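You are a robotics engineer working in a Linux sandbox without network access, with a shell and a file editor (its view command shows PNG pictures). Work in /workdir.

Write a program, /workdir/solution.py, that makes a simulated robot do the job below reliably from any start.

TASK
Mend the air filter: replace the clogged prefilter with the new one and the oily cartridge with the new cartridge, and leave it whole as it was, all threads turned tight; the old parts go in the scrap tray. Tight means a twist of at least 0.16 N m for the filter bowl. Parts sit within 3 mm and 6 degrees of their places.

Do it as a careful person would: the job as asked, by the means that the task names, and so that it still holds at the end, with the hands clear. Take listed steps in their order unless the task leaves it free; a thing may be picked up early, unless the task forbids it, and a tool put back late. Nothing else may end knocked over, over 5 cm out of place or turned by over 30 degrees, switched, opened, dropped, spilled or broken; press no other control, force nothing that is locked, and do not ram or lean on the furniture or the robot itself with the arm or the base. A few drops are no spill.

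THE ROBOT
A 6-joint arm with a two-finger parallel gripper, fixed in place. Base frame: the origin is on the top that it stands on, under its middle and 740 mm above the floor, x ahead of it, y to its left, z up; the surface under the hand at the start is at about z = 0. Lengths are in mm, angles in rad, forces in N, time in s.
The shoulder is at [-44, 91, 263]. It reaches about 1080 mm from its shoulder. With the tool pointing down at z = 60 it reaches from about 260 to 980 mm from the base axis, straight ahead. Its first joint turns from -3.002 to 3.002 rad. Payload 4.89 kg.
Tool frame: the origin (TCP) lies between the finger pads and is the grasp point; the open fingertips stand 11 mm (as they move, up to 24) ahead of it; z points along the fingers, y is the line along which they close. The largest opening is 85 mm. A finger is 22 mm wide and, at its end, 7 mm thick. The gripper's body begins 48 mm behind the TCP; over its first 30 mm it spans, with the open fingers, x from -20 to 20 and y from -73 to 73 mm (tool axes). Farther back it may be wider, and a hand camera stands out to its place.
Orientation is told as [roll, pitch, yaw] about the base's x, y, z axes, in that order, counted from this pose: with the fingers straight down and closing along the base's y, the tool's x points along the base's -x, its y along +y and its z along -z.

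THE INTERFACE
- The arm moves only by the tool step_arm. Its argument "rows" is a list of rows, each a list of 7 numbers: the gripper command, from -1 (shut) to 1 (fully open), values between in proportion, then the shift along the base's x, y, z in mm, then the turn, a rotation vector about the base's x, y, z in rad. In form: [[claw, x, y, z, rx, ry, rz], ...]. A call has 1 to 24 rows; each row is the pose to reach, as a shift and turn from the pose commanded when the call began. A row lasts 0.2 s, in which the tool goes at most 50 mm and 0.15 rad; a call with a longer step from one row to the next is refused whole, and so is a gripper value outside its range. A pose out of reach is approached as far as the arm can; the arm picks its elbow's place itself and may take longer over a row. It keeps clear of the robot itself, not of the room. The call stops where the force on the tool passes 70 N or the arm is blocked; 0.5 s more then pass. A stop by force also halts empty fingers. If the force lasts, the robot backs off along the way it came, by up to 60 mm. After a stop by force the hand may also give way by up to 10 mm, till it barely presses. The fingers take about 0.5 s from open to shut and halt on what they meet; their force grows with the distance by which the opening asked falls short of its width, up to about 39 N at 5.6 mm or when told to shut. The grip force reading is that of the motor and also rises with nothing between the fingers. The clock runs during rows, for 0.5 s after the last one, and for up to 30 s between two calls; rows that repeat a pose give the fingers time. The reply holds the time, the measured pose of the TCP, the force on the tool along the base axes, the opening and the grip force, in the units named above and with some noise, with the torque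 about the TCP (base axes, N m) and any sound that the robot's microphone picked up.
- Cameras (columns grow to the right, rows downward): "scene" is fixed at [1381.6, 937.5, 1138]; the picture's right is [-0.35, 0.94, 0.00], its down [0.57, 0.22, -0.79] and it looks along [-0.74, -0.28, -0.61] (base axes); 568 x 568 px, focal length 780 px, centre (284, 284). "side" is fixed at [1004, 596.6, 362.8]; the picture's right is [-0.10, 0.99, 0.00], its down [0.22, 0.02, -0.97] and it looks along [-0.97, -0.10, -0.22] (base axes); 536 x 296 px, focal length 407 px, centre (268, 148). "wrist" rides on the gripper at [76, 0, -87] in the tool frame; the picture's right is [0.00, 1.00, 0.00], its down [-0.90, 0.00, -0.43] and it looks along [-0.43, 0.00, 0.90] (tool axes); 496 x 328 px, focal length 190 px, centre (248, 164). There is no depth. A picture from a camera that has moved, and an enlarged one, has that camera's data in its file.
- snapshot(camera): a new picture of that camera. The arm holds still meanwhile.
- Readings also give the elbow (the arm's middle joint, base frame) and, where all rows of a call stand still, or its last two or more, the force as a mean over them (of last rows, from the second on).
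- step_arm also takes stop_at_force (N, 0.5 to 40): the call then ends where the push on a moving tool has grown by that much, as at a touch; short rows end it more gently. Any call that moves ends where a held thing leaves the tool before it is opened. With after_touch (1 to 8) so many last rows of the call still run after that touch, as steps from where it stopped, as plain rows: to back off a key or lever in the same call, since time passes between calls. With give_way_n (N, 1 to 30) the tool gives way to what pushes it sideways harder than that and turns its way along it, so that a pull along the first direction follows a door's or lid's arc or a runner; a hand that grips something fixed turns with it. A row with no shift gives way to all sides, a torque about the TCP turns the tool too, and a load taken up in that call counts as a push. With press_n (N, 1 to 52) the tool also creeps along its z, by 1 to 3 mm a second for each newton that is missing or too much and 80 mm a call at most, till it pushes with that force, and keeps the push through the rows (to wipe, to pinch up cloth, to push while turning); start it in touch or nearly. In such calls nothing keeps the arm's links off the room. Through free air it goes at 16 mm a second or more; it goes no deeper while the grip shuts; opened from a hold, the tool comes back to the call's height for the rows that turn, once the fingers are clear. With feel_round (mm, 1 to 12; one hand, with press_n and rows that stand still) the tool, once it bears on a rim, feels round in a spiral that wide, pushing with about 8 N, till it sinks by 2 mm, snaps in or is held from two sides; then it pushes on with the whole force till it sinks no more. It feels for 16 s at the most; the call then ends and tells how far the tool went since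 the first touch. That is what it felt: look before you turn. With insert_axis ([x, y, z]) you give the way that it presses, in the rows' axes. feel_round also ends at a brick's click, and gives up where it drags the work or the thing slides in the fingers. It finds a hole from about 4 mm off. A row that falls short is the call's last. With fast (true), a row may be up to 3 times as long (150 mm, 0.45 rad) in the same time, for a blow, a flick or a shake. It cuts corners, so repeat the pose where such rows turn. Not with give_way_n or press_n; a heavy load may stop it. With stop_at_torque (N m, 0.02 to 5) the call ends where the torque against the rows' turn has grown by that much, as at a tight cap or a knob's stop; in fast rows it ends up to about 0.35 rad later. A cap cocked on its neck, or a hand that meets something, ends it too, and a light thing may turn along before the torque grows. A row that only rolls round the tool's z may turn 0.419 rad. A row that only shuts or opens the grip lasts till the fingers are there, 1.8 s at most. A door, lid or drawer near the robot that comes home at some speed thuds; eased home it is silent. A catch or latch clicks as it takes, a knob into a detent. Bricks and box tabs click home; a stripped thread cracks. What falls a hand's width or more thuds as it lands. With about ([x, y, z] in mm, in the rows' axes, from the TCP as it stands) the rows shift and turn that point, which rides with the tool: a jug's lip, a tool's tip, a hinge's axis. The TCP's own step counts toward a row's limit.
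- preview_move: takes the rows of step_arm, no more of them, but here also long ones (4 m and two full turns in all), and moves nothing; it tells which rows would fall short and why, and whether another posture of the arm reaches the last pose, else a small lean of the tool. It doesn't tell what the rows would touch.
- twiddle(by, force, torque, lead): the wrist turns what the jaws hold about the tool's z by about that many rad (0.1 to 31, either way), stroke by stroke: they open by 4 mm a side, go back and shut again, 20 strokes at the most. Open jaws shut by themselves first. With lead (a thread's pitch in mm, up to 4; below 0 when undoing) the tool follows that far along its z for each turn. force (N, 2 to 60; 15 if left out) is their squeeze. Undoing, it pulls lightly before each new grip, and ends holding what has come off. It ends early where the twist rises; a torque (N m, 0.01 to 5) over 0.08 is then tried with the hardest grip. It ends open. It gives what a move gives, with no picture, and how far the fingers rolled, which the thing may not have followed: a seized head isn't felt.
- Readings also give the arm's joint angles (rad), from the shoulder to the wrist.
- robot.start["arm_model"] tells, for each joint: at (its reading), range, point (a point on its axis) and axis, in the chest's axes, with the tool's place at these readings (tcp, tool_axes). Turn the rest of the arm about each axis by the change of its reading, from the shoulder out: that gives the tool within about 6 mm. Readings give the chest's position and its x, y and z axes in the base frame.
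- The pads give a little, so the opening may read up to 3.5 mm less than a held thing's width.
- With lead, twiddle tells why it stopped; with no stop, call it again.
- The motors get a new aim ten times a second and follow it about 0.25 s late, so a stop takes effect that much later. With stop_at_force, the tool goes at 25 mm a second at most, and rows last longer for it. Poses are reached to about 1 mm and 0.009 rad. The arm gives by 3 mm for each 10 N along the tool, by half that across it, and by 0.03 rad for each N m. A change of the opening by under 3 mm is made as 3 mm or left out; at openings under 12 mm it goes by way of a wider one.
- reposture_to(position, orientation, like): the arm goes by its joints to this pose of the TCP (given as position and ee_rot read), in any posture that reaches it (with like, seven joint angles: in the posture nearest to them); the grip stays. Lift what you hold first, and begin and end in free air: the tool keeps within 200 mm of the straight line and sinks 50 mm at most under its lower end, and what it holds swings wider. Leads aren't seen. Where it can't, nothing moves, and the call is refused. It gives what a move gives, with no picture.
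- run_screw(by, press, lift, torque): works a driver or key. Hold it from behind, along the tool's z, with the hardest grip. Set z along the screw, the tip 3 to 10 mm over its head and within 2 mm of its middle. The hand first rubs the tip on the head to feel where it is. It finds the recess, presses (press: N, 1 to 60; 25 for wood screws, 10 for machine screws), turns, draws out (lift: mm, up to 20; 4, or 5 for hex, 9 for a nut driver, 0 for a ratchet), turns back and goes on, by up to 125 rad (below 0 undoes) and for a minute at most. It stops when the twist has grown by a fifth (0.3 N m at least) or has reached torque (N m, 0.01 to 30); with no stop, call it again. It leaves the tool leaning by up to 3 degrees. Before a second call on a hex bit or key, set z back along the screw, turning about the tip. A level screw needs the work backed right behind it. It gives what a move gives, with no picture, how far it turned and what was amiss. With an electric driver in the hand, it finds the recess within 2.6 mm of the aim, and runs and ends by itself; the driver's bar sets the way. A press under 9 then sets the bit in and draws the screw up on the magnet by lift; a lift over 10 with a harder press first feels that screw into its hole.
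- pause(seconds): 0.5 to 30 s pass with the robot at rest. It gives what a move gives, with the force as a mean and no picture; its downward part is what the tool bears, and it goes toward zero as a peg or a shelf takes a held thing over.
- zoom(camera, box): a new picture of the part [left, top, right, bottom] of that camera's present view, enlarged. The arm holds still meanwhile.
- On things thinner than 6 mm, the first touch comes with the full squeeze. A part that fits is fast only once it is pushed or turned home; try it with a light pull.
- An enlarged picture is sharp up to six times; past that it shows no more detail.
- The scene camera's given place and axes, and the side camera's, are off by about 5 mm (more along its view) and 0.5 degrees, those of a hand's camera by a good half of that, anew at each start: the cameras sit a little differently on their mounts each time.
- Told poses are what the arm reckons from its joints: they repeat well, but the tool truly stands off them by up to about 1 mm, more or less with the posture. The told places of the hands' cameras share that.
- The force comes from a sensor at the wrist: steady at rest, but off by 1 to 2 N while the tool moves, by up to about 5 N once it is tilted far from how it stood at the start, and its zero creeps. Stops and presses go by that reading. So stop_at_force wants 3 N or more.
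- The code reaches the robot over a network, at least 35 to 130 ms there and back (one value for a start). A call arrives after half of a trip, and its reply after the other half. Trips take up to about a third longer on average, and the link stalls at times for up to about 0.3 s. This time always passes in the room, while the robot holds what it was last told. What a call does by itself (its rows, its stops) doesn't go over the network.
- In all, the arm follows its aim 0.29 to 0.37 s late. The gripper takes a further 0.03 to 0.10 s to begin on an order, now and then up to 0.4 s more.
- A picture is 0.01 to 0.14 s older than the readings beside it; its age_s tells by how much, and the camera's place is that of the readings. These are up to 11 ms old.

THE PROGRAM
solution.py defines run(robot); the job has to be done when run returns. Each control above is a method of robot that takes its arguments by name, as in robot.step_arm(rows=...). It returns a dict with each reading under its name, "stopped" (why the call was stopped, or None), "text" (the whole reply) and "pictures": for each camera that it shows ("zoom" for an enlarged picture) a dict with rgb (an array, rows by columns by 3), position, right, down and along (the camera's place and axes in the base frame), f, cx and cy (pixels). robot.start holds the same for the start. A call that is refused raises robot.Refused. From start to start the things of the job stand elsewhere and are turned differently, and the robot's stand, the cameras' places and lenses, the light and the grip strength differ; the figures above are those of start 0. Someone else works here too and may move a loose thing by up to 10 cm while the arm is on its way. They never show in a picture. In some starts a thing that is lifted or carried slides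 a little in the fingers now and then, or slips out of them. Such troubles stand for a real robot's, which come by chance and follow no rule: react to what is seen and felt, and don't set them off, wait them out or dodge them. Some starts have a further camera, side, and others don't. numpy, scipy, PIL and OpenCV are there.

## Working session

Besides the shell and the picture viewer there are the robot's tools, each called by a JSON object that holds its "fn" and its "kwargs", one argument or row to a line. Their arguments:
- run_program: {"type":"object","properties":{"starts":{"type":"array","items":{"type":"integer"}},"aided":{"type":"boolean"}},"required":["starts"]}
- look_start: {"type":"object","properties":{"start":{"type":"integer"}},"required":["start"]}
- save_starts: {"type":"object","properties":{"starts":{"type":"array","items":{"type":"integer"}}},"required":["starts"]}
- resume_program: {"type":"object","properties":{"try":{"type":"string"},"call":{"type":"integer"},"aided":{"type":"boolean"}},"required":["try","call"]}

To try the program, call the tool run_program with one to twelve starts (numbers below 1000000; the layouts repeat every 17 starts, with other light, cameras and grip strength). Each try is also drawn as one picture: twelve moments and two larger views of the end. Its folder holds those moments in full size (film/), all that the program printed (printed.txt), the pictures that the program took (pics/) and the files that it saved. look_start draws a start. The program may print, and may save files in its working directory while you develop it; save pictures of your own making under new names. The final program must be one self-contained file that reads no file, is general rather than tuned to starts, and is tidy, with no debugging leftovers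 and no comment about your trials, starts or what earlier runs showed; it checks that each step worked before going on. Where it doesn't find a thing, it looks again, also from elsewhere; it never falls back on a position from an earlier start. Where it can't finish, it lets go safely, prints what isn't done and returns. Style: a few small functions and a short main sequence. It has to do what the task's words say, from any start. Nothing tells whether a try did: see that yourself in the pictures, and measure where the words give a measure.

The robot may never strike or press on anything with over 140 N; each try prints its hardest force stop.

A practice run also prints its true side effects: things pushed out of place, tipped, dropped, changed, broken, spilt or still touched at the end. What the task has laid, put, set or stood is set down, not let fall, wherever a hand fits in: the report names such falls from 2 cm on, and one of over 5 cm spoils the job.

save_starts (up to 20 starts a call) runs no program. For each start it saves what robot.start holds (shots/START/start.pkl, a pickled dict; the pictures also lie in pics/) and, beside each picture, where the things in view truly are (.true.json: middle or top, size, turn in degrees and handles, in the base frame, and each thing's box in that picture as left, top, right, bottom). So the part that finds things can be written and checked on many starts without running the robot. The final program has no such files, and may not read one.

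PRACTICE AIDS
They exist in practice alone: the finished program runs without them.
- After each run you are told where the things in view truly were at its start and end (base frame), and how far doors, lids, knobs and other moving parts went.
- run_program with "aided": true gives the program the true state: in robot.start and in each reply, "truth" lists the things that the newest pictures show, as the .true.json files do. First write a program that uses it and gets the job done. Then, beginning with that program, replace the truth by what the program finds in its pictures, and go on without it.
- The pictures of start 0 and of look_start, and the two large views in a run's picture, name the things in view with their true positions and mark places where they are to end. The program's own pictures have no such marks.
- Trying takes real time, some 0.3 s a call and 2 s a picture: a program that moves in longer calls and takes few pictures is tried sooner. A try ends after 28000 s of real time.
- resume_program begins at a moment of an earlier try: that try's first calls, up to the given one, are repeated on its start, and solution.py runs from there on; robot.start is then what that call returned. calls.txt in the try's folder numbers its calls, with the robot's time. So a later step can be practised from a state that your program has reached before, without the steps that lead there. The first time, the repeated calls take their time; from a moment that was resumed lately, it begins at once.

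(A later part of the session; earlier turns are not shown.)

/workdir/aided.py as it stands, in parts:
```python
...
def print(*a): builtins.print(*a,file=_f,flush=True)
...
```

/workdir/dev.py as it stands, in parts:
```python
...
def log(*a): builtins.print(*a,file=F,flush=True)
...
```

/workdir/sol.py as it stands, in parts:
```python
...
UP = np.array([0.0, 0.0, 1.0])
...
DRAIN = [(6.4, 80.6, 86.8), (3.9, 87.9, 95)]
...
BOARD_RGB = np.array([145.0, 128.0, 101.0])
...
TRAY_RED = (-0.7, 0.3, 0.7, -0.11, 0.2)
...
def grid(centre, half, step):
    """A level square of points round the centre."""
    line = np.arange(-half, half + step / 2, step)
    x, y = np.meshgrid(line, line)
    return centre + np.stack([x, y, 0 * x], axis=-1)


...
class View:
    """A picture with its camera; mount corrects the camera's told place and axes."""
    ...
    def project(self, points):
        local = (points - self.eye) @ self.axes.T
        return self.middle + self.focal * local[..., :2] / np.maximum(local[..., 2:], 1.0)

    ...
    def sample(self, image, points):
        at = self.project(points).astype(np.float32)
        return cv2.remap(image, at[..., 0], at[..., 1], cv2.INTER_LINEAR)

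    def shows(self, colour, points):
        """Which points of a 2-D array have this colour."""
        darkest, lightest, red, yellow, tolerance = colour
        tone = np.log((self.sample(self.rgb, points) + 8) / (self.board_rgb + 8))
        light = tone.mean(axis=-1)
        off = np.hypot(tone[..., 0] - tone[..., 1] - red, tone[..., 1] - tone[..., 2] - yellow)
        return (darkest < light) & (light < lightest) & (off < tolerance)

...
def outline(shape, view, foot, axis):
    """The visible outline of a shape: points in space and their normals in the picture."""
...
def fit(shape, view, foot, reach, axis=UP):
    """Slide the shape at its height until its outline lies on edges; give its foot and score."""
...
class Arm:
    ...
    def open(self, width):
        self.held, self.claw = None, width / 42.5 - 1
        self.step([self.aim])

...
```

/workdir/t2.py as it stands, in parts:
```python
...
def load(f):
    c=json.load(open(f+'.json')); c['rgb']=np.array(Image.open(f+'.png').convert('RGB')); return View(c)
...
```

{"fn": "run_program", "kwargs": {
  "starts": [0,7],
  "aided": true
}}

```text
start 0: the program crashed; ended at 1004 s after 684 calls; force stops 0; side effects: f old1 is still touched; picture: runs/013_start0/film.png
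truly, at the start (base frame, mm): new prefilter middle [1.0, 368.0, 23.0], turned -68.0 degrees; new cartridge middle [146.0, 616.0, 23.0], turned -91.0 degrees; baffle middle [173.0, 474.0, 107.0], turned 45.0 degrees; filter bowl middle [173.0, 474.0, 104.0], turned 45.0 degrees; baffle middle [233.0, 534.0, 107.0], turned 45.0 degrees; filter bowl middle [233.0, 534.0, 104.0], turned 45.0 degrees; clogged prefilter middle [173.0, 474.0, 82.0], turned 45.0 degrees; oily cartridge middle [233.0, 534.0, 82.0], turned 45.0 degrees; f scrap top [277.0, 734.0, 10.0], turned 45.0 degrees; filter head middle [203.0, 504.0, 57.0], turned 45.0 degrees; air filter board middle [171.0, 536.0, 3.0], turned 45.0 degrees
truly, at the end (base frame, mm): new prefilter middle [178.0, 485.0, 82.0], turned -104.0 degrees; new cartridge middle [157.0, 626.0, 23.0], turned -91.0 degrees; baffle middle [178.0, 484.0, 107.0], turned 46.0 degrees; filter bowl middle [178.0, 484.0, 104.0], turned 123.0 degrees; baffle middle [94.0, 560.0, 13.0], turned -108.0 degrees; filter bowl middle [324.0, 629.0, 54.0], turned 107.0 degrees; clogged prefilter middle [303.0, 757.0, 27.0], turned 45.0 degrees; oily cartridge middle [390.0, 584.0, 324.0], turned 140.0 degrees; f scrap top [288.0, 745.0, 10.0], turned 45.0 degrees; filter head middle [208.0, 514.0, 57.0], turned 45.0 degrees; scrap tray middle [288.0, 745.0, 20.0], turned 45.0 degrees; air filter board middle [183.0, 547.0, 3.0], turned 45.0 degrees; ink middle [606.0, 801.0, 37.0], turned 45.0 degrees
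579 Trying again: the scrap tray was not found.
684 Trying again: the scrap tray was not found.
calls 684 t 1003.9
Traceback (most recent call last):
  File "solution.py", line 46, in run
    try: sol.run(Proxy(robot))
         ~~~~~~~^^^^^^^^^^^^^^
  File "/workdir/sol.py", line 860, in run
    attempt(scrap, bench, station, station.old)
    ~~~~~~~^^^^^^^^^^^^^^^^^^^^^^^^^^^^^^^^^^^^
  File "/workdir/sol.py", line 831, in attempt
    return step(bench, *arguments)
  File "/workdir/sol.py", line 744, in scrap
    centre, along, _ = bench.tray
    ^^^^^^^^^^^^^^^^
TypeError: cannot unpack non-iterable NoneType object

start 7: the program ran to its end; ended at 43 s after 58 calls; force stops 0; side effects: none; picture: runs/013_start7/film.png
truly, at the start (base frame, mm): new prefilter middle [571.0, -240.0, 23.0], turned 30.0 degrees; new cartridge middle [391.0, -399.0, 23.0], turned -151.0 degrees; baffle middle [392.0, -263.0, 107.0], turned 180.0 degrees; filter bowl middle [392.0, -263.0, 104.0], turned 180.0 degrees; baffle middle [308.0, -263.0, 107.0], turned 180.0 degrees; filter bowl middle [308.0, -263.0, 104.0], turned 180.0 degrees; clogged prefilter middle [392.0, -263.0, 82.0], turned 180.0 degrees; oily cartridge middle [308.0, -263.0, 82.0], turned 180.0 degrees; f scrap top [135.0, -373.0, 10.0], turned 180.0 degrees; filter head middle [350.0, -263.0, 57.0], turned 180.0 degrees; air filter leaflet middle [340.0, -573.0, 133.0], turned 179.0 degrees; air filter board middle [350.0, -308.0, 3.0], turned 180.0 degrees
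truly, at the end (base frame, mm): new prefilter middle [571.0, -240.0, 23.0], turned 30.0 degrees; new cartridge middle [391.0, -399.0, 23.0], turned -151.0 degrees; baffle middle [392.0, -263.0, 107.0], turned 180.0 degrees; filter bowl middle [392.0, -263.0, 104.0], turned 180.0 degrees; baffle middle [308.0, -263.0, 107.0], turned 180.0 degrees; filter bowl middle [308.0, -263.0, 104.0], turned 180.0 degrees; clogged prefilter middle [392.0, -263.0, 82.0], turned 180.0 degrees; oily cartridge middle [308.0, -263.0, 82.0], turned 180.0 degrees; f scrap top [135.0, -373.0, 10.0], turned 180.0 degrees; filter head middle [350.0, -263.0, 57.0], turned 180.0 degrees; air filter board middle [350.0, -308.0, 3.0], turned 180.0 degrees; air filter leaflet middle [340.0, -573.0, 133.0], turned 179.0 degrees
58 Stopped, because the filter head was not found. Not done: replace the prefilter, replace the cartridge.
calls 58 t 43.0
```

```bash
cd /workdir && cut -c1-230 runs/013_start7/out.txt | grep -v ' M ' | head -30; echo; cut -c1-230 runs/013_start0/out.txt | grep -v ' M ' | sed 's/array//g' | head -70
```

```text
1 P find_head>guesses_at_head>snapshot
   spot_head [ 361.68 -286.35    0.  ]
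4 P find_head>measure_block>look_down_on>snapshot
   rectangle (array([ 347.68, -265.35,    0.  ]), array([-1.,  0.,  0.]), [148.0, 62.0])
6 P find_head>measure_block>look_down_on>snapshot
   rectangle (array([ 346.68, -264.35,    0.  ]), array([0., 1., 0.]), [62.0, 62.0])
7 P find_head>guesses_at_head>snapshot
   spot_head [ 381.57 -261.7     0.  ]
9 P find_head>measure_block>look_down_on>snapshot
   rectangle (array([ 367.57, -264.7 ,    0.  ]), array([1., 0., 0.]), [112.0, 62.0])
11 P find_head>measure_block>look_down_on>snapshot
   rectangle (array([ 345.58, -264.45,    0.  ]), array([-1.  ,  0.04,  0.  ]), [65.95793914794922, 62.88847351074219])
12 P find_head>guesses_at_head>snapshot
   spot_head [ 372.58 -279.79    0.  ]
14 P find_head>measure_block>look_down_on>snapshot
   rectangle (array([ 346.58, -264.79,    0.  ]), array([1., 0., 0.]), [68.0, 62.00001525878906])
16 P find_head>guesses_at_head>snapshot
   spot_head [ 362.5  -286.02    0.  ]
18 P find_head>measure_block>look_down_on>snapshot
   rectangle (array([ 330.5 , -265.02,    0.  ]), array([1., 0., 0.]), [111.99998474121094, 61.99999237060547])
20 P find_head>measure_block>look_down_on>snapshot
   rectangle (array([ 347.5 , -264.02,    0.  ]), array([0., 1., 0.]), [62.0, 62.0])
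21 P find_head>guesses_at_head>snapshot
   spot_head [ 383.17 -260.83    0.  ]
23 P find_head>measure_block>look_down_on>snapshot
   rectangle (array([ 349.17, -263.83,    0.  ]), array([1., 0., 0.]), [72.0, 62.00001525878906])
24 P find_head>guesses_at_head>snapshot
   spot_head [ 375.23 -277.67    0.  ]
26 P find_head>measure_block>look_down_on>snapshot
   rectangle (array([ 326.23, -264.67,    0.  ]), array([1., 0., 0.]), [106.0, 61.99998474121094])

1 P find_head>guesses_at_head>snapshot
   spot_head [193.32 526.78   0.  ]
3 P find_head>measure_block>look_down_on>snapshot
   rectangle (([205.32, 504.78,   0.  ]), ([0.71, 0.71, 0.  ]), [152.73504638671875, 65.05381774902344])
5 P find_head>measure_block>look_down_on>snapshot
   rectangle (([205.32, 503.78,   0.  ]), ([0.71, 0.71, 0.  ]), [154.14927673339844, 66.46803283691406])
   fit_mount (([ 0.,  0., -0., -0., -0.,  0.]), ([[173.7 , 476.  ,   0.  ],
       [233.13, 539.24,   0.  ]]), np.float64(1.8954898739765251))
19 P find_head>guesses_at_head>snapshot
   spot_head [198.74 511.95   0.  ]
22 P find_head>measure_block>look_down_on>snapshot
   rectangle (([203.24, 509.45,   0.  ]), ([0.71, 0.71, 0.  ]), [152.73507690429688, 66.46805572509766])
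24 P find_head>measure_block>look_down_on>snapshot
   rectangle (([203.74, 508.95,   0.  ]), ([0.71, 0.71, 0.  ]), [152.73504638671875, 66.46803283691406])
   fit_mount (([ 2.06, -0.93,  3.06, -0.01, -0.  , -0.  ]), ([[174.27, 475.93,   0.  ],
       [233.  , 534.66,   0.  ]]), np.float64(0.6114057246496015))
39 P find_head>guesses_at_head>snapshot
   spot_head [192.26 516.97   0.  ]
42 P find_head>measure_block>look_down_on>snapshot
   rectangle (([204.26, 509.97,   0.  ]), ([0.71, 0.71, 0.  ]), [154.14926147460938, 66.46803283691406])
44 P find_head>measure_block>look_down_on>snapshot
   rectangle (([204.76, 509.47,   0.  ]), ([0.71, 0.71, 0.  ]), [152.73504638671875, 66.46803283691406])
   fit_mount (([-0., -0.,  0., -0.,  0.,  0.]), ([[173.99, 478.63,   0.  ],
       [233.63, 539.17,   0.  ]]), np.float64(2.130151410765025))
61 P find_head>guesses_at_head>snapshot
   spot_head [ 88.16 358.55   0.  ]
63 P find_head>measure_block>look_down_on>snapshot
   rectangle (([181.66, 487.05,   0.  ]), ([0.71, 0.71, 0.  ]), [110.30865478515625, 66.46803283691406])
65 P find_head>measure_block>look_down_on>snapshot
   rectangle (([203.66, 509.05,   0.  ]), ([0.71, 0.71, 0.  ]), [152.73504638671875, 65.05381774902344])
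   fit_mount (([ 1.32, -0.95,  2.77, -0.01, -0.  , -0.  ]), ([[174.33, 475.99,   0.  ],
       [233.23, 534.75,   0.  ]]), np.float64(0.6211031728828212))
80 P find_head>guesses_at_head>snapshot
   spot_head [200.   511.84   0.  ]
83 P find_head>measure_block>look_down_on>snapshot
   rectangle (([204.  , 509.84,   0.  ]), ([0.71, 0.71, 0.  ]), [152.73504638671875, 65.05381774902344])
85 P find_head>measure_block>look_down_on>snapshot
   rectangle (([204.  , 509.84,   0.  ]), ([0.71, 0.71, 0.  ]), [152.7350311279297, 65.0538101196289])
   fit_mount (([ 1.79, -1.06,  1.6 , -0.01, -0.  , -0.  ]), ([[174.08, 475.56,   0.  ],
       [233.32, 534.82,   0.  ]]), np.float64(0.42031611735874935))
102 P find_head>look_down_on>snapshot
104 P look_round>survey>overviews>look_down_on>snapshot
   rectangle (([278.2 , 730.69,   0.  ]), ([0.71, 0.71, 0.  ]), [115.96549224853516, 89.09545135498047])
107 P look_round>survey>overviews>look_down_on>snapshot
   rectangle (([174.2 , 537.69,   0.  ]), ([0.71, 0.71, 0.  ]), [620.8397216796875, 280.0142822265625])
109 P look_round>search>overviews>look_down_on>snapshot
110 S look_round>search>sight_part foot [  0.5  370.89   6.  ] moved [2.8 1.7] score 0.68 ('new prefilter', ([-0.5 ,  2.89]), 0)
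112 P look_round>search>overviews>look_down_on>snapshot
113 S look_round>search>sight_part foot [330.7  745.04  10.  ] moved [-1.   -6.15] score 0.13 ('scrap tray', ([53.7 , 11.04]), 0)
114 S look_round>search>sight_part foot [269.65 682.19  10.  ] moved [7.95 5.  ] score 0.14 ('scrap tray', ([ -7.35, -51.81]), 0)
115 S look_round>search>sight_part foot [149.65 611.64   6.  ] moved [-8.05  8.45] score 0.09 ('new cartridge', ([ 3.65, -4.36]), 0)
118 P look_round>search>overviews>look_down_on>snapshot
119 S look_round>search>sight_part foot [148.5  617.49   6.  ] moved [-1.2  0.3] score 0.57 ('new cartridge', ([2.5 , 1.49]), 0)
122 S put_aside>fetch>take_from_post>sight_post foot [174.03 475.71   0.  ] moved [-0.05  0.15] score 0.48 ('baffle', ([1.03, 1.71]), 0)
159 P put_aside>park>snapshot
166 S put_aside>fetch>take_from_post>sight_post foot [174.13 476.16   0.  ] moved [0.1  0.45] score 0.52 ('baffle', ([1.13, 1.16]), 0)
175 P put_aside>park>snapshot
182 S scrap>fetch>take_from_post>sight_post foot [173.68 475.66   0.  ] moved [-0.45 -0.5 ] score 0.54 ('clogged prefilter', ([0.68, 0.66]), 0)
191 P scrap>snapshot
198 S mount>fetch>take_from_bench>confirm>sight_part foot [  1.65 369.14   6.  ] moved [ 1.15 -1.75] score 0.69 ('new prefilter', ([0.65, 1.14]), 0)
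200 S mount>fetch>take_from_bench>confirm>sight_part foot [  1.55 369.29   6.  ] moved [-0.1   0.15] score 0.57 ('new prefilter', ([0.55, 1.29]), 0)
204 S mount>fetch>take_from_bench>sight_held foot [  1.05 369.29   6.  ] moved [-0.5  0. ] score 0.38 ('new prefilter', ([0.05, 1.29]), 0)
207 S mount>sight_post foot [173.58 475.86   0.  ] moved [-0.1  0.2] score 0.58 ('new prefilter', ([0.58, 1.86]), 0)
208 S mount>sight_held foot [173.18 476.13 164.5 ] moved [-0.35  0.65] score 0.39 ('new prefilter', ([1.18, 2.13]), 0)
216 S mount>fetch>take_from_bench>confirm>sight_part foot [ 83.2  386.84   6.  ] moved [-0.5  -0.35] score 0.45 ('baffle', ([0.2 , 0.84]), 0)
218 S mount>fetch>take_from_bench>confirm>sight_part foot [ 83.35 387.49   6.  ] moved [0.15 0.65] score 0.41 ('baffle', ([0.35, 1.49]), 0)
222 S mount>fetch>take_from_bench>sight_held foot [ 82.75 387.74   6.  ] moved [-0.6   0.25] score 0.32 ('baffle', ([0.75, 1.74]), 0)
225 S mount>sight_post foot [173.53 475.96   0.  ] moved [-0.05  0.1 ] score 0.59 ('new prefilter', ([0.53, 0.96]), 0)
226 S mount>sight_held foot [173.62 476.27 164.3 ] moved [0.25 0.1 ] score 0.34 ('new prefilter', ([0.62, 1.27]), 0)
235 S mount>fetch>take_from_bench>confirm>sight_part foot [ 91.75 557.69   6.  ] moved [0.05 0.5 ] score 0.66 ('filter bowl', ([0.75, 0.69]), 0)
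```

View /workdir/runs/013_start0/film.png

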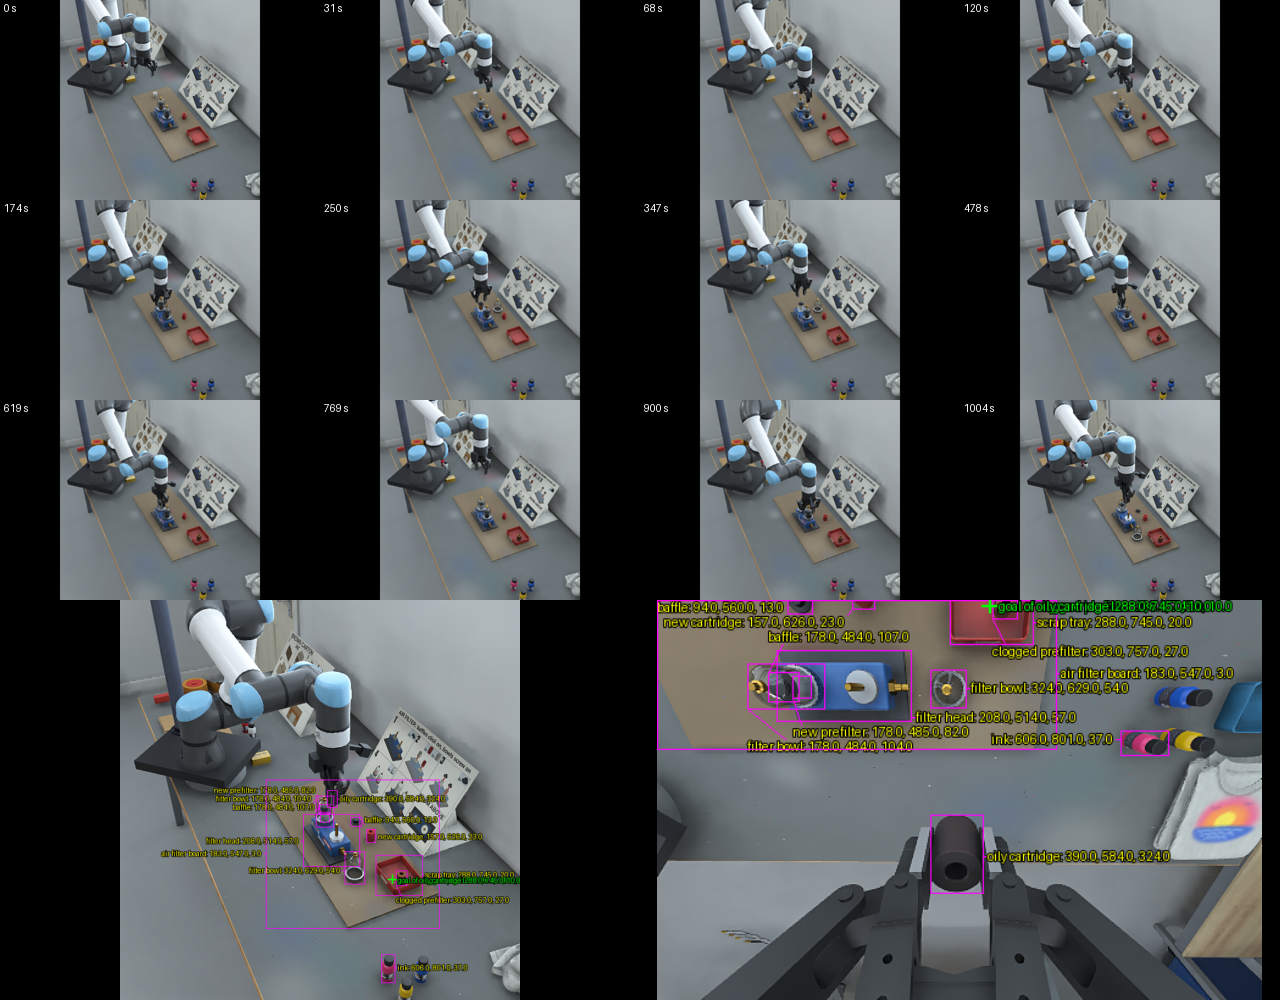

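```bash
cd /workdir && cut -c1-230 runs/013_start0/out.txt | grep -v ' M ' | sed 's/array//g' | tail -n +71 | head -40 | cut -c1-170; python3 - <<'E'
import pickle
L=pickle.load(open('runs/013_start0/log.pkl','rb')); last=None
for r in L:
    d={t['name']:(t.get('centre'),t['yaw']) for t in r['truth'] if t['name'] in('air filter board','filter head')}
    if len(d)==2 and d!=last: print(r['n'],r['tag'],list(d.values())); last=d
E
grep -E '^(12[3-9]|1[3-5][0-9]) ' runs/013_start0/out.txt | sed 's/put_aside>fetch>take_from_post>//' | cut -c1-150
```

```text
237 S mount>fetch>take_from_bench>confirm>sight_part foot [ 91.75 557.89   6.  ] moved [0.  0.2] score 0.64 ('filter bowl', ([0.75, 0.89]), 0)
241 S mount>fetch>take_from_bench>sight_held foot [ 91.65 558.19   6.  ] moved [-0.1  0.3] score 0.60 ('filter bowl', ([0.65, 1.19]), 0)
244 S mount>sight_post foot [173.73 476.01   0.  ] moved [0.2  0.05] score 0.41 ('new prefilter', ([0.73, 1.01]), 0)
245 S mount>sight_held foot [172.61 476.07 164.5 ] moved [ 0.2 -0.2] score 0.45 ('new prefilter', ([-0.39,  1.07]), 0)
566 P look_round>survey>overviews>look_down_on>snapshot
569 P look_round>survey>overviews>look_down_on>snapshot
571 P look_round>survey>overviews>look_down_on>snapshot
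574 P look_round>survey>overviews>look_down_on>snapshot
576 P look_round>survey>overviews>look_down_on>snapshot
579 P look_round>survey>overviews>look_down_on>snapshot
579 SAY Trying again: the scrap tray was not found.
581 P look_round>survey>overviews>look_down_on>snapshot
584 P look_round>survey>overviews>look_down_on>snapshot
586 P look_round>survey>overviews>look_down_on>snapshot
589 P look_round>survey>overviews>look_down_on>snapshot
   rectangle (([275.7 , 730.19,   0.  ]), ([0.71, 0.71, 0.  ]), [123.03656768798828, 89.09545135498047])
   rectangle (([172.7 , 540.19,   0.  ]), ([0.71, 0.71, 0.  ]), [622.2538452148438, 282.8426513671875])
591 P look_round>search>overviews>look_down_on>snapshot
592 S look_round>search>sight_part foot [148.75 618.14   6.  ] moved [-0.95  0.95] score 0.56 ('new cartridge', ([2.75, 2.14]), 0)
595 S put_aside>fetch>take_from_post>sight_post foot [233.77 534.92   0.  ] moved [0.45 0.1 ] score 0.48 ('baffle', ([0.77, 0.92]), 0)
633 P put_aside>park>snapshot
640 S put_aside>fetch>take_from_post>sight_post foot [237.67 544.47   0.  ] moved [3.9  9.55] score 0.44 ('baffle', ([0.67, 0.47]), 0)
650 P put_aside>park>snapshot
658 S scrap>fetch>take_from_post>sight_post foot [238.17 545.22   0.  ] moved [0.5  0.75] score 0.60 ('oily cartridge', ([1.17, 1.22]), 0)
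668 P scrap>snapshot
671 P scrap>survey>overviews>look_down_on>snapshot
674 P scrap>survey>overviews>look_down_on>snapshot
676 P scrap>survey>overviews>look_down_on>snapshot
679 P scrap>survey>overviews>look_down_on>snapshot
681 P scrap>survey>overviews>look_down_on>snapshot
684 P scrap>survey>overviews>look_down_on>snapshot
684 SAY Trying again: the scrap tray was not found.
1 find_head>guesses_at_head>snapshot [([203.0, 504.0, 57.0], 45.0), ([171.0, 536.0, 3.0], 45.0)]
159 put_aside>park>snapshot [([203.0, 505.0, 57.0], 45.0), ([171.0, 536.0, 3.0], 45.0)]
175 put_aside>park>snapshot [([203.0, 504.0, 57.0], 45.0), ([171.0, 536.0, 3.0], 45.0)]
235 mount>fetch>take_from_bench>confirm>sight_part>sight>close_up [([203.0, 505.0, 57.0], 45.0), ([171.0, 536.0, 3.0], 45.0)]
566 look_round>survey>overviews>look_down_on>snapshot [([202.0, 505.0, 57.0], 43.0), ([171.0, 537.0, 3.0], 45.0)]
633 put_aside>park>snapshot [([208.0, 514.0, 57.0], 45.0), ([183.0, 547.0, 3.0], 45.0)]
123 M go 2  t 148.6 [174.1, 475.7, 179.1] [0.002, 0.0, 0.785] F [0.0, 0.2, 0.7] T 0.03 w 67.2 j 0.271  
124 M touch 15 {'stop_at_force': 8} t 152.4 [174.3, 476.1, 114.3] [0.002, 0.0, 0.785] F [-0.3, 0.0, 0.4] T 0.06 w 67.2 j 0.271  
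125 M unscrew>open 1  t 153.5 [174.3, 476.1, 114.2] [0.002, 0.0, 0.785] F [-0.3, 0.1, 0.3] T 0.04 w 59.1 j 0.271  
126 M unscrew>rewind 20  t 158.3 [174.2, 476.0, 113.8] [-0.002, 0.002, -1.794] F [-0.6, 0.1, 0.4] T 0.05 w 59.1 j 2.852  
127 M unscrew>close_on 1  t 160.1 [174.2, 476.0, 114.1] [-0.002, 0.002, -1.794] F [-0.8, -0.3, 0.8] T 0.04 w 46.5 j 2.852  
128 M unscrew>screw 20  t 164.9 [173.5, 474.3, 114.9] [0.002, -0.005, 0.989] F [-2.3, -5.2, 1.7] T 0.03 w 46.5 j 0.068  
129 M unscrew>screw 20  t 169.6 [174.7, 475.7, 116.0] [-0.003, 0.002, -2.511] F [2.0, 1.7, -0.5] T 0.02 w 46.5 j -2.716  
130 M unscrew>screw 2  t 170.8 [174.6, 475.8, 116.0] [-0.003, 0.002, -2.377] F [2.1, 1.1, -0.5] T -0.02 w 46.5 j -2.85  
131 M unscrew>pull_test 2  t 172.0 [174.6, 475.8, 116.0] [-0.003, 0.002, -2.377] F [2.7, 1.5, -3.1] T -0.01 w 46.5 j -2.85  
132 M unscrew>pull_test 2  t 173.1 [174.6, 475.8, 116.0] [-0.003, 0.002, -2.379] F [0.3, 0.9, -9.2] T 0.07 w 46.5 j -2.848  
133 M unscrew>pull_test 2  t 174.3 [174.6, 475.8, 116.0] [-0.003, 0.002, -2.379] F [-0.4, -0.7, -0.5] T 0.05 w 46.5 j -2.848  
134 M unscrew>open 1  t 175.4 [174.5, 475.9, 115.9] [0.005, -0.002, -2.379] F [0.0, 0.0, 0.2] T 0.03 w 58.8 j -2.843  
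135 M unscrew>rewind 20  t 180.2 [173.9, 475.5, 115.8] [0.004, 0.002, 1.129] F [-0.4, 0.2, 0.4] T 0.03 w 58.8 j -0.073  
136 M unscrew>rewind 20  t 184.9 [174.1, 475.5, 115.9] [-0.002, -0.005, -1.651] F [-0.2, 0.6, 0.2] T 0.02 w 58.8 j 2.709  
137 M unscrew>rewind 2  t 186.1 [174.1, 475.5, 115.9] [0.0, -0.005, -1.785] F [-0.4, -0.2, 0.0] T 0.04 w 58.8 j 2.843  
138 M unscrew>close_on 1  t 187.9 [174.0, 475.6, 116.2] [0.0, -0.004, -1.785] F [-0.5, -0.4, 0.2] T 0.04 w 45.9 j 2.843  
139 M unscrew>screw 20  t 192.7 [173.7, 474.9, 117.4] [0.002, -0.005, 0.991] F [-2.0, -5.3, 0.7] T -0.02 w 45.9 j 0.065  
140 M unscrew>screw 20  t 197.4 [174.5, 475.8, 118.1] [-0.002, 0.0, -2.513] F [-0.8, -0.2, 0.4] T -0.01 w 45.9 j -2.712  
141 M unscrew>screw 2  t 198.6 [174.5, 475.8, 118.2] [-0.002, 0.0, -2.375] F [-0.3, 0.2, -0.2] T -0.01 w 45.9 j -2.85  
142 M unscrew>pull_test 2  t 199.8 [174.5, 475.8, 118.2] [-0.002, 0.0, -2.375] F [-0.1, 0.5, -3.4] T 0.0 w 45.9 j -2.85  
143 M unscrew>pull_test 2  t 200.9 [174.4, 475.8, 118.2] [-0.002, 0.0, -2.375] F [0.2, 0.8, -9.5] T 0.01 w 45.9 j -2.85  
144 M unscrew>pull_test 2  t 202.1 [174.5, 475.8, 118.2] [-0.002, 0.0, -2.375] F [-0.8, -0.4, -0.9] T 0.02 w 45.9 j -2.85  
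145 M unscrew>open 1  t 203.2 [174.5, 475.8, 118.2] [-0.002, 0.0, -2.375] F [-0.2, -0.1, -0.5] T 0.03 w 58.8 j -2.85  
146 M unscrew>rewind 20  t 208.0 [174.6, 475.9, 117.8] [0.005, 0.0, 1.131] F [0.1, 0.1, 0.1] T 0.05 w 58.8 j -0.077  
147 M unscrew>rewind 20  t 212.7 [174.3, 475.7, 118.1] [0.002, 0.0, -1.651] F [-1.0, 0.3, -0.2] T 0.01 w 58.8 j 2.71  
148 M unscrew>rewind 2  t 213.9 [174.3, 475.7, 118.0] [0.002, 0.0, -1.792] F [-1.0, 0.5, 0.1] T 0.02 w 58.8 j 2.852  
149 M unscrew>close_on 1  t 215.7 [174.2, 475.8, 118.2] [0.0, 0.0, -1.792] F [-0.8, 0.2, 0.3] T 0.03 w 45.9 j 2.85  
150 M unscrew>screw 20  t 220.5 [173.6, 475.2, 119.0] [0.002, -0.005, 0.984] F [0.0, -0.8, 0.2] T 0.0 w 45.9 j 0.072  
151 M unscrew>screw 20  t 225.2 [174.1, 475.7, 119.5] [0.0, 0.003, -2.513] F [-1.0, 0.5, -0.1] T 0.01 w 45.9 j -2.712  
152 M unscrew>screw 2  t 226.4 [174.1, 475.7, 119.5] [0.0, 0.003, -2.379] F [-0.7, -0.3, 0.1] T 0.03 w 45.9 j -2.847  
153 M unscrew>pull_test 2  t 227.6 [174.2, 475.5, 120.8] [0.0, 0.003, -2.379] F [-0.8, 0.3, -0.1] T 0.02 w 45.9 j -2.847  
154 M unscrew>pull_test 2  t 228.7 [174.2, 475.7, 122.8] [0.0, 0.003, -2.379] F [-0.5, 0.0, -0.7] T 0.04 w 45.9 j -2.847  
155 M unscrew>pull_test 2  t 229.9 [174.5, 475.6, 123.9] [0.0, 0.003, -2.379] F [-0.8, -0.1, -0.7] T 0.03 w 45.9 j -2.847  
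156 M put_aside>park>travel>rise>to_height>go 6  t 231.9 [174.3, 475.3, 223.4] [0.0, 0.001, -2.379] F [-0.2, 0.2, -0.7] T 0.02 w 45.9 j -2.847  
157 M put_aside>park>travel>go 20  t 236.7 [92.1, 557.5, 223.1] [0.002, 0.0, 1.201] F [-0.2, -0.5, 0.0] T 0.03 w 45.9 j 0.07  
158 M put_aside>park>travel>go 1  t 237.6 [92.0, 557.4, 223.0] [0.002, 0.0, 1.201] F [0.1, -0.5, -0.2] T 0.03 w 45.9 j 0.068  
159 P put_aside>park>snapshot
```

```bash
cd /workdir && grep -E '^(59[6-9]|6[0-2][0-9]) ' runs/013_start0/out.txt | sed 's/put_aside>fetch>take_from_post>//' | cut -c1-130; grep -E '^(24[6-9]|25[0-9]|26[0-2]|55[89]|56[0-4]) ' runs/013_start0/out.txt | sed 's/mount>//' | cut -c1-150;  grep 'screw_on>screw' runs/013_start0/out.txt | grep -o 'T [-0-9.]*' | tr -d 'T\n'
```

```text
596 M go 2  t 816.4 [239.2, 545.6, 179.3] [0.0, 0.004, -2.412] F [0.0, -0.1, 0.3] T 0.05 w 66.3 j -2.854  
597 M touch 15 {'stop_at_force': 8} t 820.2 [239.3, 546.0, 113.8] [0.0, 0.004, -2.412] F [0.1, 0.4, 0.5] T 0.05 w 66.3 j -2.854  
598 M unscrew>open 1  t 821.3 [239.3, 546.0, 113.8] [0.0, 0.004, -2.412] F [0.2, 0.2, 0.5] T 0.06 w 58.5 j -2.854  
599 M unscrew>rewind 20  t 826.1 [239.3, 545.7, 114.1] [0.0, 0.004, 1.089] F [0.2, 0.1, -0.1] T 0.03 w 58.5 j -0.072  
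600 M unscrew>rewind 20  t 830.9 [239.3, 546.1, 114.1] [-0.002, -0.004, -1.697] F [0.1, 0.0, -0.2] T 0.03 w 58.5 j 2.714  
601 M unscrew>rewind 2  t 832.0 [239.3, 545.9, 114.1] [-0.002, -0.004, -1.832] F [0.3, 0.0, 0.0] T 0.02 w 58.5 j 2.85  
602 M unscrew>close_on 1  t 833.9 [236.1, 546.7, 115.4] [-0.009, -0.003, -1.833] F [-10.4, 1.8, 5.8] T -0.02 w 46.5 j 2.854  
603 M unscrew>screw 20  t 838.6 [240.8, 541.8, 116.4] [-0.009, 0.0, 0.941] F [2.2, -13.3, 5.2] T -0.1 w 46.5 j 0.075  
604 M unscrew>screw 20  t 843.4 [240.1, 549.2, 117.4] [-0.011, 0.005, -2.558] F [2.4, 11.3, 1.9] T -0.09 w 46.5 j -2.707  
605 M unscrew>screw 2  t 844.5 [239.5, 549.8, 117.8] [-0.012, 0.007, -2.419] F [1.0, 13.0, 2.5] T -0.09 w 46.5 j -2.847  
606 M unscrew>pull_test 2  t 845.7 [240.0, 547.4, 117.6] [-0.012, 0.007, -2.418] F [4.4, 7.8, -2.0] T -0.02 w 46.5 j -2.85  
607 M unscrew>pull_test 2  t 846.9 [240.0, 547.3, 117.6] [-0.012, 0.007, -2.418] F [2.2, 8.2, -4.3] T -0.03 w 46.5 j -2.852  
608 M unscrew>pull_test 2  t 848.0 [240.0, 547.3, 117.6] [-0.01, 0.007, -2.418] F [2.1, 3.1, 3.5] T -0.01 w 46.5 j -2.852  
609 M unscrew>open 1  t 849.6 [240.0, 547.3, 117.6] [-0.012, 0.007, -2.418] F [0.3, 0.6, 0.4] T 0.02 w 58.8 j -2.852  
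610 M unscrew>rewind 20  t 854.4 [239.0, 546.1, 115.9] [0.001, -0.004, 1.089] F [0.1, 0.3, 0.0] T 0.04 w 58.8 j -0.07  
611 M unscrew>rewind 20  t 859.2 [239.2, 545.4, 116.4] [-0.005, 0.002, -1.693] F [-0.1, 0.7, -0.3] T 0.03 w 58.8 j 2.709  
612 M unscrew>rewind 2  t 860.4 [239.3, 545.3, 116.4] [-0.005, 0.002, -1.827] F [-0.2, 1.0, 0.4] T 0.0 w 58.8 j 2.841  
613 M unscrew>close_on 1  t 862.6 [236.6, 546.2, 117.4] [-0.012, 0.002, -1.827] F [-7.6, -1.0, 5.6] T 0.03 w 46.8 j 2.845  
614 M unscrew>screw 20  t 867.4 [239.3, 541.4, 118.3] [-0.009, 0.007, 0.941] F [-0.5, -15.4, 7.4] T -0.04 w 46.8 j 0.077  
615 M unscrew>screw 20  t 872.2 [241.4, 549.3, 119.3] [-0.01, 0.014, -2.567] F [6.0, 11.7, 0.7] T -0.04 w 46.8 j -2.7  
616 M unscrew>screw 2  t 873.3 [241.0, 549.8, 119.3] [-0.011, 0.014, -2.421] F [3.2, 11.3, 1.2] T -0.01 w 46.8 j -2.845  
617 M unscrew>pull_test 2  t 874.5 [241.0, 549.2, 119.3] [-0.011, 0.014, -2.421] F [5.3, 9.9, -3.5] T 0.01 w 46.8 j -2.847  
618 M unscrew>pull_test 2  t 875.6 [241.1, 547.7, 119.3] [-0.009, 0.012, -2.419] F [5.5, 8.7, -5.2] T 0.02 w 46.8 j -2.848  
619 M unscrew>pull_test 2  t 876.8 [241.1, 547.7, 119.3] [-0.009, 0.012, -2.419] F [4.1, 4.0, 0.4] T 0.07 w 46.8 j -2.85  
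620 M unscrew>open 1  t 878.4 [241.2, 547.7, 119.3] [-0.009, 0.012, -2.419] F [-0.1, 0.8, 0.2] T 0.03 w 58.5 j -2.85  
621 M unscrew>rewind 20  t 883.1 [239.3, 545.7, 117.5] [0.002, 0.0, 1.081] F [0.1, 0.8, -0.4] T 0.03 w 58.8 j -0.063  
622 M unscrew>rewind 20  t 887.9 [239.4, 545.8, 117.7] [-0.003, 0.002, -1.701] F [0.0, 0.2, -0.2] T 0.0 w 58.5 j 2.717  
623 M unscrew>rewind 2  t 889.1 [239.5, 545.8, 117.7] [-0.005, 0.002, -1.834] F [-0.1, 0.4, -0.1] T 0.03 w 58.8 j 2.85  
624 M unscrew>close_on 1  t 890.9 [237.9, 546.1, 118.0] [-0.009, 0.002, -1.833] F [-2.6, 2.1, 0.2] T 0.04 w 46.8 j 2.85  
625 M unscrew>screw 20  t 895.7 [237.0, 543.2, 118.8] [-0.003, 0.009, 0.942] F [-7.0, -5.8, 2.4] T 0.03 w 46.8 j 0.079  
626 M unscrew>screw 20  t 900.4 [239.8, 545.8, 120.0] [-0.002, 0.002, -2.557] F [0.6, 0.5, 0.3] T 0.03 w 46.8 j -2.71  
627 M unscrew>screw 2  t 901.6 [239.6, 545.9, 120.0] [-0.004, 0.004, -2.419] F [-0.2, 0.1, -0.2] T 0.04 w 46.8 j -2.847  
628 M unscrew>pull_test 2  t 902.7 [239.6, 546.0, 120.9] [-0.002, 0.004, -2.419] F [0.1, -0.2, -0.6] T 0.04 w 46.8 j -2.847  
629 M unscrew>pull_test 2  t 903.9 [239.5, 546.0, 122.6] [-0.002, 0.004, -2.419] F [0.2, 0.1, -1.3] T 0.04 w 46.8 j -2.847  
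246 M rewind 20  t 367.1 [173.2, 476.6, 222.8] [0.005, 0.003, -2.784] F [-0.6, 0.1, -0.3] T 0.02 w 45.9 j -2.436  
247 M rewind 4  t 368.6 [173.4, 476.8, 223.0] [0.005, 0.0, -2.379] F [-0.3, 0.3, -0.6] T 0.03 w 45.9 j -2.841  
248 M go 3  t 370.0 [173.0, 476.3, 176.1] [0.005, 0.0, -2.381] F [-0.5, -0.3, -0.1] T 0.02 w 45.9 j -2.84  
249 M screw_on>touch 20 {'stop_at_force': 4} t 374.8 [173.0, 476.9, 146.5] [0.005, -0.002, -2.381] F [-0.1, -0.2, -0.3] T 0.04 w 45.9 j -2.84  
250 M screw_on>touch 20 {'stop_at_force': 4} t 379.5 [173.4, 475.5, 119.2] [0.0, -0.002, -2.381] F [0.4, -3.0, 0.3] T 0.05 w 45.9 j -2.843 STOP stoppe
251 M screw_on>screw 4  t 381.0 [173.3, 475.8, 119.1] [-0.001, -0.003, -2.777] F [0.8, -4.4, 1.5] T 0.06 w 45.9 j -2.449  
252 M screw_on>screw 4  t 382.6 [173.3, 476.0, 118.9] [-0.002, -0.004, 3.11] F [-0.3, -1.0, 0.2] T 0.09 w 45.9 j -2.053  
253 M screw_on>screw 2  t 383.7 [173.2, 476.0, 119.1] [-0.002, -0.004, 3.058] F [-0.4, -1.1, -0.4] T 0.09 w 45.9 j -2.0  
254 M screw_on>screw 2  t 384.9 [173.1, 476.0, 119.1] [-0.002, -0.004, 3.007] F [0.1, -0.6, -2.7] T 0.08 w 45.9 j -1.948  
255 M screw_on>screw 2  t 386.1 [173.1, 476.0, 119.1] [-0.002, -0.003, 2.96] F [0.4, -0.7, -3.7] T 0.07 w 45.9 j -1.902  
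256 M screw_on>screw 2  t 387.2 [173.1, 476.1, 119.1] [-0.002, -0.004, 2.911] F [0.0, -0.8, -3.0] T 0.06 w 45.9 j -1.852  
257 M screw_on>screw 2  t 388.4 [173.1, 476.1, 119.1] [-0.002, -0.002, 2.857] F [0.3, -0.7, -2.9] T 0.07 w 45.9 j -1.799  
258 M screw_on>screw 2  t 389.5 [173.1, 476.2, 119.1] [-0.001, -0.002, 2.808] F [0.0, -0.9, -3.2] T 0.06 w 45.9 j -1.751  
259 M screw_on>screw 2  t 390.7 [173.1, 476.2, 119.0] [-0.002, 0.0, 2.757] F [0.5, -0.8, -2.8] T 0.07 w 45.9 j -1.698  
260 M screw_on>screw 2  t 391.9 [173.1, 476.3, 119.0] [-0.002, 0.0, 2.71] F [0.3, -1.2, -3.1] T 0.07 w 45.9 j -1.651  
261 M screw_on>screw 2  t 393.0 [173.1, 476.3, 119.0] [-0.002, 0.002, 2.661] F [0.1, -1.3, -3.6] T 0.06 w 45.9 j -1.6  
262 M screw_on>screw 2  t 394.2 [173.1, 476.4, 119.0] [-0.002, 0.002, 2.608] F [-0.3, -1.4, -3.0] T 0.08 w 45.9 j -1.546  
558 M screw_on>screw 2  t 759.0 [172.6, 476.8, 118.6] [0.007, -0.002, -0.272] F [0.2, 0.6, -3.0] T 0.34 w 45.9 j 1.333  
559 M screw_on>screw 2  t 760.1 [172.6, 476.8, 118.6] [0.007, -0.002, -0.318] F [-0.3, 0.2, -3.3] T 0.32 w 45.9 j 1.379  
560 M screw_on>screw 2  t 761.3 [172.6, 476.8, 118.6] [0.007, -0.002, -0.372] F [-0.2, 0.6, -3.7] T 0.33 w 45.9 j 1.435  
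561 M screw_on>screw 2  t 762.4 [172.0, 477.1, 118.8] [0.007, -0.002, -0.396] F [-1.3, 2.0, -3.5] T 0.94 w 45.9 j 1.459  
562 M open 1  t 764.9 [172.1, 477.2, 116.6] [0.007, 0.0, -0.431] F [-0.3, -0.2, 0.4] T 0.02 w 60.3 j 1.494  
563 M rise>to_height>go 5  t 766.7 [172.9, 476.4, 194.4] [-0.002, 0.0, -0.431] F [-0.7, 0.2, 0.0] T 0.03 w 60.3 j 1.492  
564 M look_round>survey>overviews>look_down_on>travel>rise>to_height>go 9  t 769.3 [172.9, 476.2, 343.5] [-0.002, 0.0, -0.431] F [-0.6, 0.1, -0.4] T 0
 0.06 0.09 0.09 0.08 0.07 0.06 0.07 0.06 0.07 0.07 0.06 0.08 0.06 0.08 0.07 0.09 0.07 0.07 0.05 0.08 0.08 0.07 0.06 0.06 0.07 0.07 0.07 0.07 0.07 0.07 0.07 0.09 0.05 0.07 0.07 0.09 0.07 0.07 0.09 0.09 0.05 0.07 0.09 0.08 0.08 0.07 0.07 0.06 0.08 0.08 0.06 0.08 0.1 0.08 0.07 0.08 0.07 0.07 0.07 0.05 0.05 0.08 0.06 0.07 0.09 0.07 0.06 0.07 0.06 0.05 0.07 0.07 0.09 0.06 0.08 0.04 0.06 0.08 0.07 0.09 0.08 0.08 0.06 0.04 0.08 0.06 0.09 0.1 0.07 0.08 0.08 0.08 0.1 0.06 0.07 0.06 0.08 0.08 0.05 0.08 0.07 0.06 0.05 0.08 0.08 0.06 0.06 0.07 0.05 0.05 0.05 0.07 0.06 0.04 0.05 0.07 0.06 0.05 0.08 0.05 0.06 0.05 0.04 0.07 0.05 0.04 0.05 0.08 0.07 0.05 0.04 0.07 0.05 0.08 0.04 0.07 0.03 0.08 0.05 0.07 0.08 0.04 0.07 0.07 0.08 0.05 0.06 0.05 0.07 0.07 0.09 0.07 0.04 0.05 0.06 0.07 0.06 0.07 0.05 0.07 0.07 0.09 0.07 0.09 0.08 0.07 0.07 0.06 0.07 0.06 0.06 0.06 0.06 0.05 0.09 0.1 0.06 0.07 0.07 0.06 0.05 0.05 0.08 0.07 0.07 0.08 0.07 0.08 0.09 0.07 0.05 0.08 0.07 0.08 0.08 0.08 0.09 0.09 0.08 0.09 0.07 0.09 0.08 0.1 0.09 0.09 0.07 0.08 0.07 0.05 0.08 0.08 0.07 0.08 0.08 0.06 0.06 0.05 0.06 0.08 0.06 0.07 0.09 0.06 0.07 0.05 0.05 0.06 0.03 0.07 0.08 0.05 0.05 0.06 0.08 0.05 0.07 0.05 0.08 0.08 0.06 0.04 0.05 0.05 0.08 0.08 0.05 0.07 0.07 0.07 0.07 0.08 0.05 0.08 0.08 0.08 0.09 0.08 0.06 0.05 0.06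 0.05 0.06 0.07 0.06 0.08 0.06 0.09 0.09 0.09 0.05 0.07 0.06 0.08 0.08 0.04 0.07 0.07 0.08 0.05 0.07 0.06 0.07 0.1 0.07 0.08 0.06 0.08 0.06 0.1 0.13 0.17 0.17 0.19 0.24 0.27 0.3 0.34 0.32 0.33 0.94
```

```bash
cd /workdir && grep -E '^(56[4-9]|5[78][0-9]|59[0-6]) M' runs/013_start0/out.txt | sed 's/look_round>//;s/overviews>look_down_on>//' | cut -c1-130 | head -24; ls runs/013_start0; sed -n '563,567p;250,254p' runs/013_start0/calls.txt | cut -c1-300
```

```text
564 M survey>travel>rise>to_height>go 9  t 769.3 [172.9, 476.2, 343.5] [-0.002, 0.0, -0.431] F [-0.6, 0.1, -0.4] T 0.02 w 60.3 j 1
565 M survey>travel>go 4  t 770.8 [257.4, 451.8, 342.4] [0.0, -0.003, -0.77] F [-0.7, 0.5, 0.3] T 0.03 w 60.3 j 1.656  
567 M survey>travel>go 20  t 775.7 [164.6, 545.3, 342.2] [0.0, 0.0, 1.956] F [-0.5, 0.2, -0.3] T 0.04 w 60.3 j -0.819  
568 M survey>travel>go 4  t 777.2 [150.2, 558.5, 341.9] [-0.002, 0.002, 2.363] F [-0.6, -0.3, 0.1] T 0.02 w 60.3 j -1.19  
570 M survey>travel>go 6  t 779.3 [29.5, 438.5, 341.0] [0.002, -0.002, 2.362] F [-0.3, 0.3, 0.2] T 0.03 w 60.3 j -1.033  
572 M survey>travel>go 20  t 782.6 [82.4, 386.7, 340.7] [0.007, -0.002, 0.831] F [-0.4, 0.5, 0.1] T 0.03 w 60.3 j 0.325  
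573 M survey>travel>go 4  t 783.5 [82.3, 386.8, 340.7] [0.005, -0.002, 0.832] F [-0.2, 0.6, 0.0] T 0.01 w 60.3 j 0.323  
575 M survey>travel>go 10  t 786.4 [338.8, 610.5, 340.6] [0.0, 0.0, 0.351] F [-0.6, 0.5, 0.5] T 0.04 w 60.3 j 0.59  
577 M survey>travel>go 20  t 791.3 [243.6, 705.9, 340.6] [0.0, -0.002, -3.131] F [0.0, 0.2, 0.3] T 0.04 w 60.3 j -2.021  
578 M survey>travel>go 1  t 792.3 [243.6, 705.9, 340.5] [0.0, -0.002, -3.133] F [-0.2, 0.3, 0.4] T 0.04 w 60.3 j -2.019  
580 M survey>travel>go 6  t 794.3 [131.5, 577.9, 340.5] [0.0, 0.002, 2.913] F [0.1, 0.4, 0.0] T 0.04 w 60.3 j -1.696  
582 M survey>travel>go 20  t 799.2 [225.5, 483.7, 340.2] [0.002, 0.002, 0.155] F [-0.3, 0.4, 0.3] T 0.03 w 60.3 j 0.82  
583 M survey>travel>go 5  t 801.0 [244.2, 465.0, 340.5] [0.003, 0.005, -0.396] F [-0.6, 0.3, 0.7] T 0.05 w 60.3 j 1.316  
585 M survey>travel>go 6  t 802.6 [160.9, 375.8, 340.3] [0.004, -0.002, -0.48] F [0.1, 0.8, 0.1] T 0.05 w 60.3 j 1.436  
587 M survey>travel>go 20  t 807.5 [56.6, 461.8, 340.1] [-0.003, 0.005, 2.288] F [-0.5, -0.3, 0.0] T 0.06 w 60.3 j -1.002  
588 M survey>travel>go 3  t 808.9 [45.8, 470.1, 340.0] [0.0, 0.003, 2.567] F [-0.6, 0.5, -0.4] T 0.04 w 60.3 j -1.253  
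590 M search>travel>go 5  t 810.7 [162.0, 580.6, 339.8] [0.002, -0.004, 2.503] F [0.2, 0.3, -0.3] T 0.01 w 60.3 j -1.337  
593 M put_aside>fetch>take_from_post>open 1  t 812.1 [161.8, 580.5, 339.8] [0.0, -0.004, 2.503] F [0.0, 0.5, -0.3] T 0.02 w 66.3 j
594 M put_aside>fetch>take_from_post>sight_post>travel>go 11  t 815.1 [241.8, 550.2, 189.2] [0.0, 0.004, -2.41] F [-0.6, 0.4, 0.3]
596 M put_aside>fetch>take_from_post>go 2  t 816.4 [239.2, 545.6, 179.3] [0.0, 0.004, -2.412] F [0.0, -0.1, 0.3] T 0.05 w 66.3 j -
calls.txt
film
film.png
log.pkl
out.txt
pics
printed.txt
solution.py
250 379.5 s step_arm
251 381.0 s step_arm
252 382.6 s step_arm
253 383.7 s step_arm
254 384.9 s step_arm
563 766.7 s step_arm
564 769.3 s step_arm
565 770.8 s step_arm
566 770.9 s snapshot
567 775.7 s step_arm
```

```bash
cd /workdir && cat > t8.py <<'E'
import sol,pickle; from sol import *
from PIL import Image
np.set_printoptions(precision=2,suppress=True,linewidth=200)
L=pickle.load(open('runs/013_start0/log.pkl','rb'))
C=[r for r in L if r['tag']=='find_head>close_up'][:6]
posts=np.array([[173.5,475,0],[233,534,0]]); ims=[]
for r in C:
    v=View(r['pic'],np.zeros(6),BOARD_RGB); im=r['pic']['rgb'].copy(); o=[]
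    for p in posts:
        f,s=fit(DRAIN,v,p+56*UP,11); o+=[(f-p)[:2],round(float(s),2)]
        for q in v.project(outline(DRAIN,v,f,UP)[0]).round().astype(int):
            if 0<=q[0]<496 and 0<=q[1]<328: im[q[1],q[0]]=(0,255,0)
    print(r['n'],o,r['pic'].get('age_s')); ims.append(im)
S=[r for r in L if r['n'] in(566,569,104)]
for r in S:
    v=View(r['pic'],np.zeros(6),L[-1].get('board',BOARD_RGB)); g=grid(np.array([203,504,34.]),327,2)
    im=v.sample(v.rgb,g).astype(np.uint8); m=v.shows(TRAY_RED,g); im[m]=im[m]//2+np.uint8([0,120,0]); ims.append(np.pad(im,((0,0),(0,168),(0,0))))
Image.fromarray(np.vstack([np.hstack(ims[i:i+3]) for i in(0,3,6)])).save('/tmp/a.png')
E
python3 t8.py
```

```text
7 [array([ 0.5 , -2.85]), 0.58, array([ 0.95, -2.  ]), 0.66] 0.02
9 [array([ 0.75, -3.7 ]), 0.54, array([ 1.65, -2.4 ]), 0.53] 0.017
11 [array([3.35, 0.6 ]), 0.57, array([4.4 , 1.95]), 0.61] 0.036
14 [array([3.75, 0.65]), 0.61, array([4.3, 1.6]), 0.56] 0.018
16 [array([0.05, 3.75]), 0.59, array([0.5 , 4.85]), 0.61] 0.038
18 [array([-0.55,  3.05]), 0.62, array([0.2 , 4.65]), 0.65] 0.044
```

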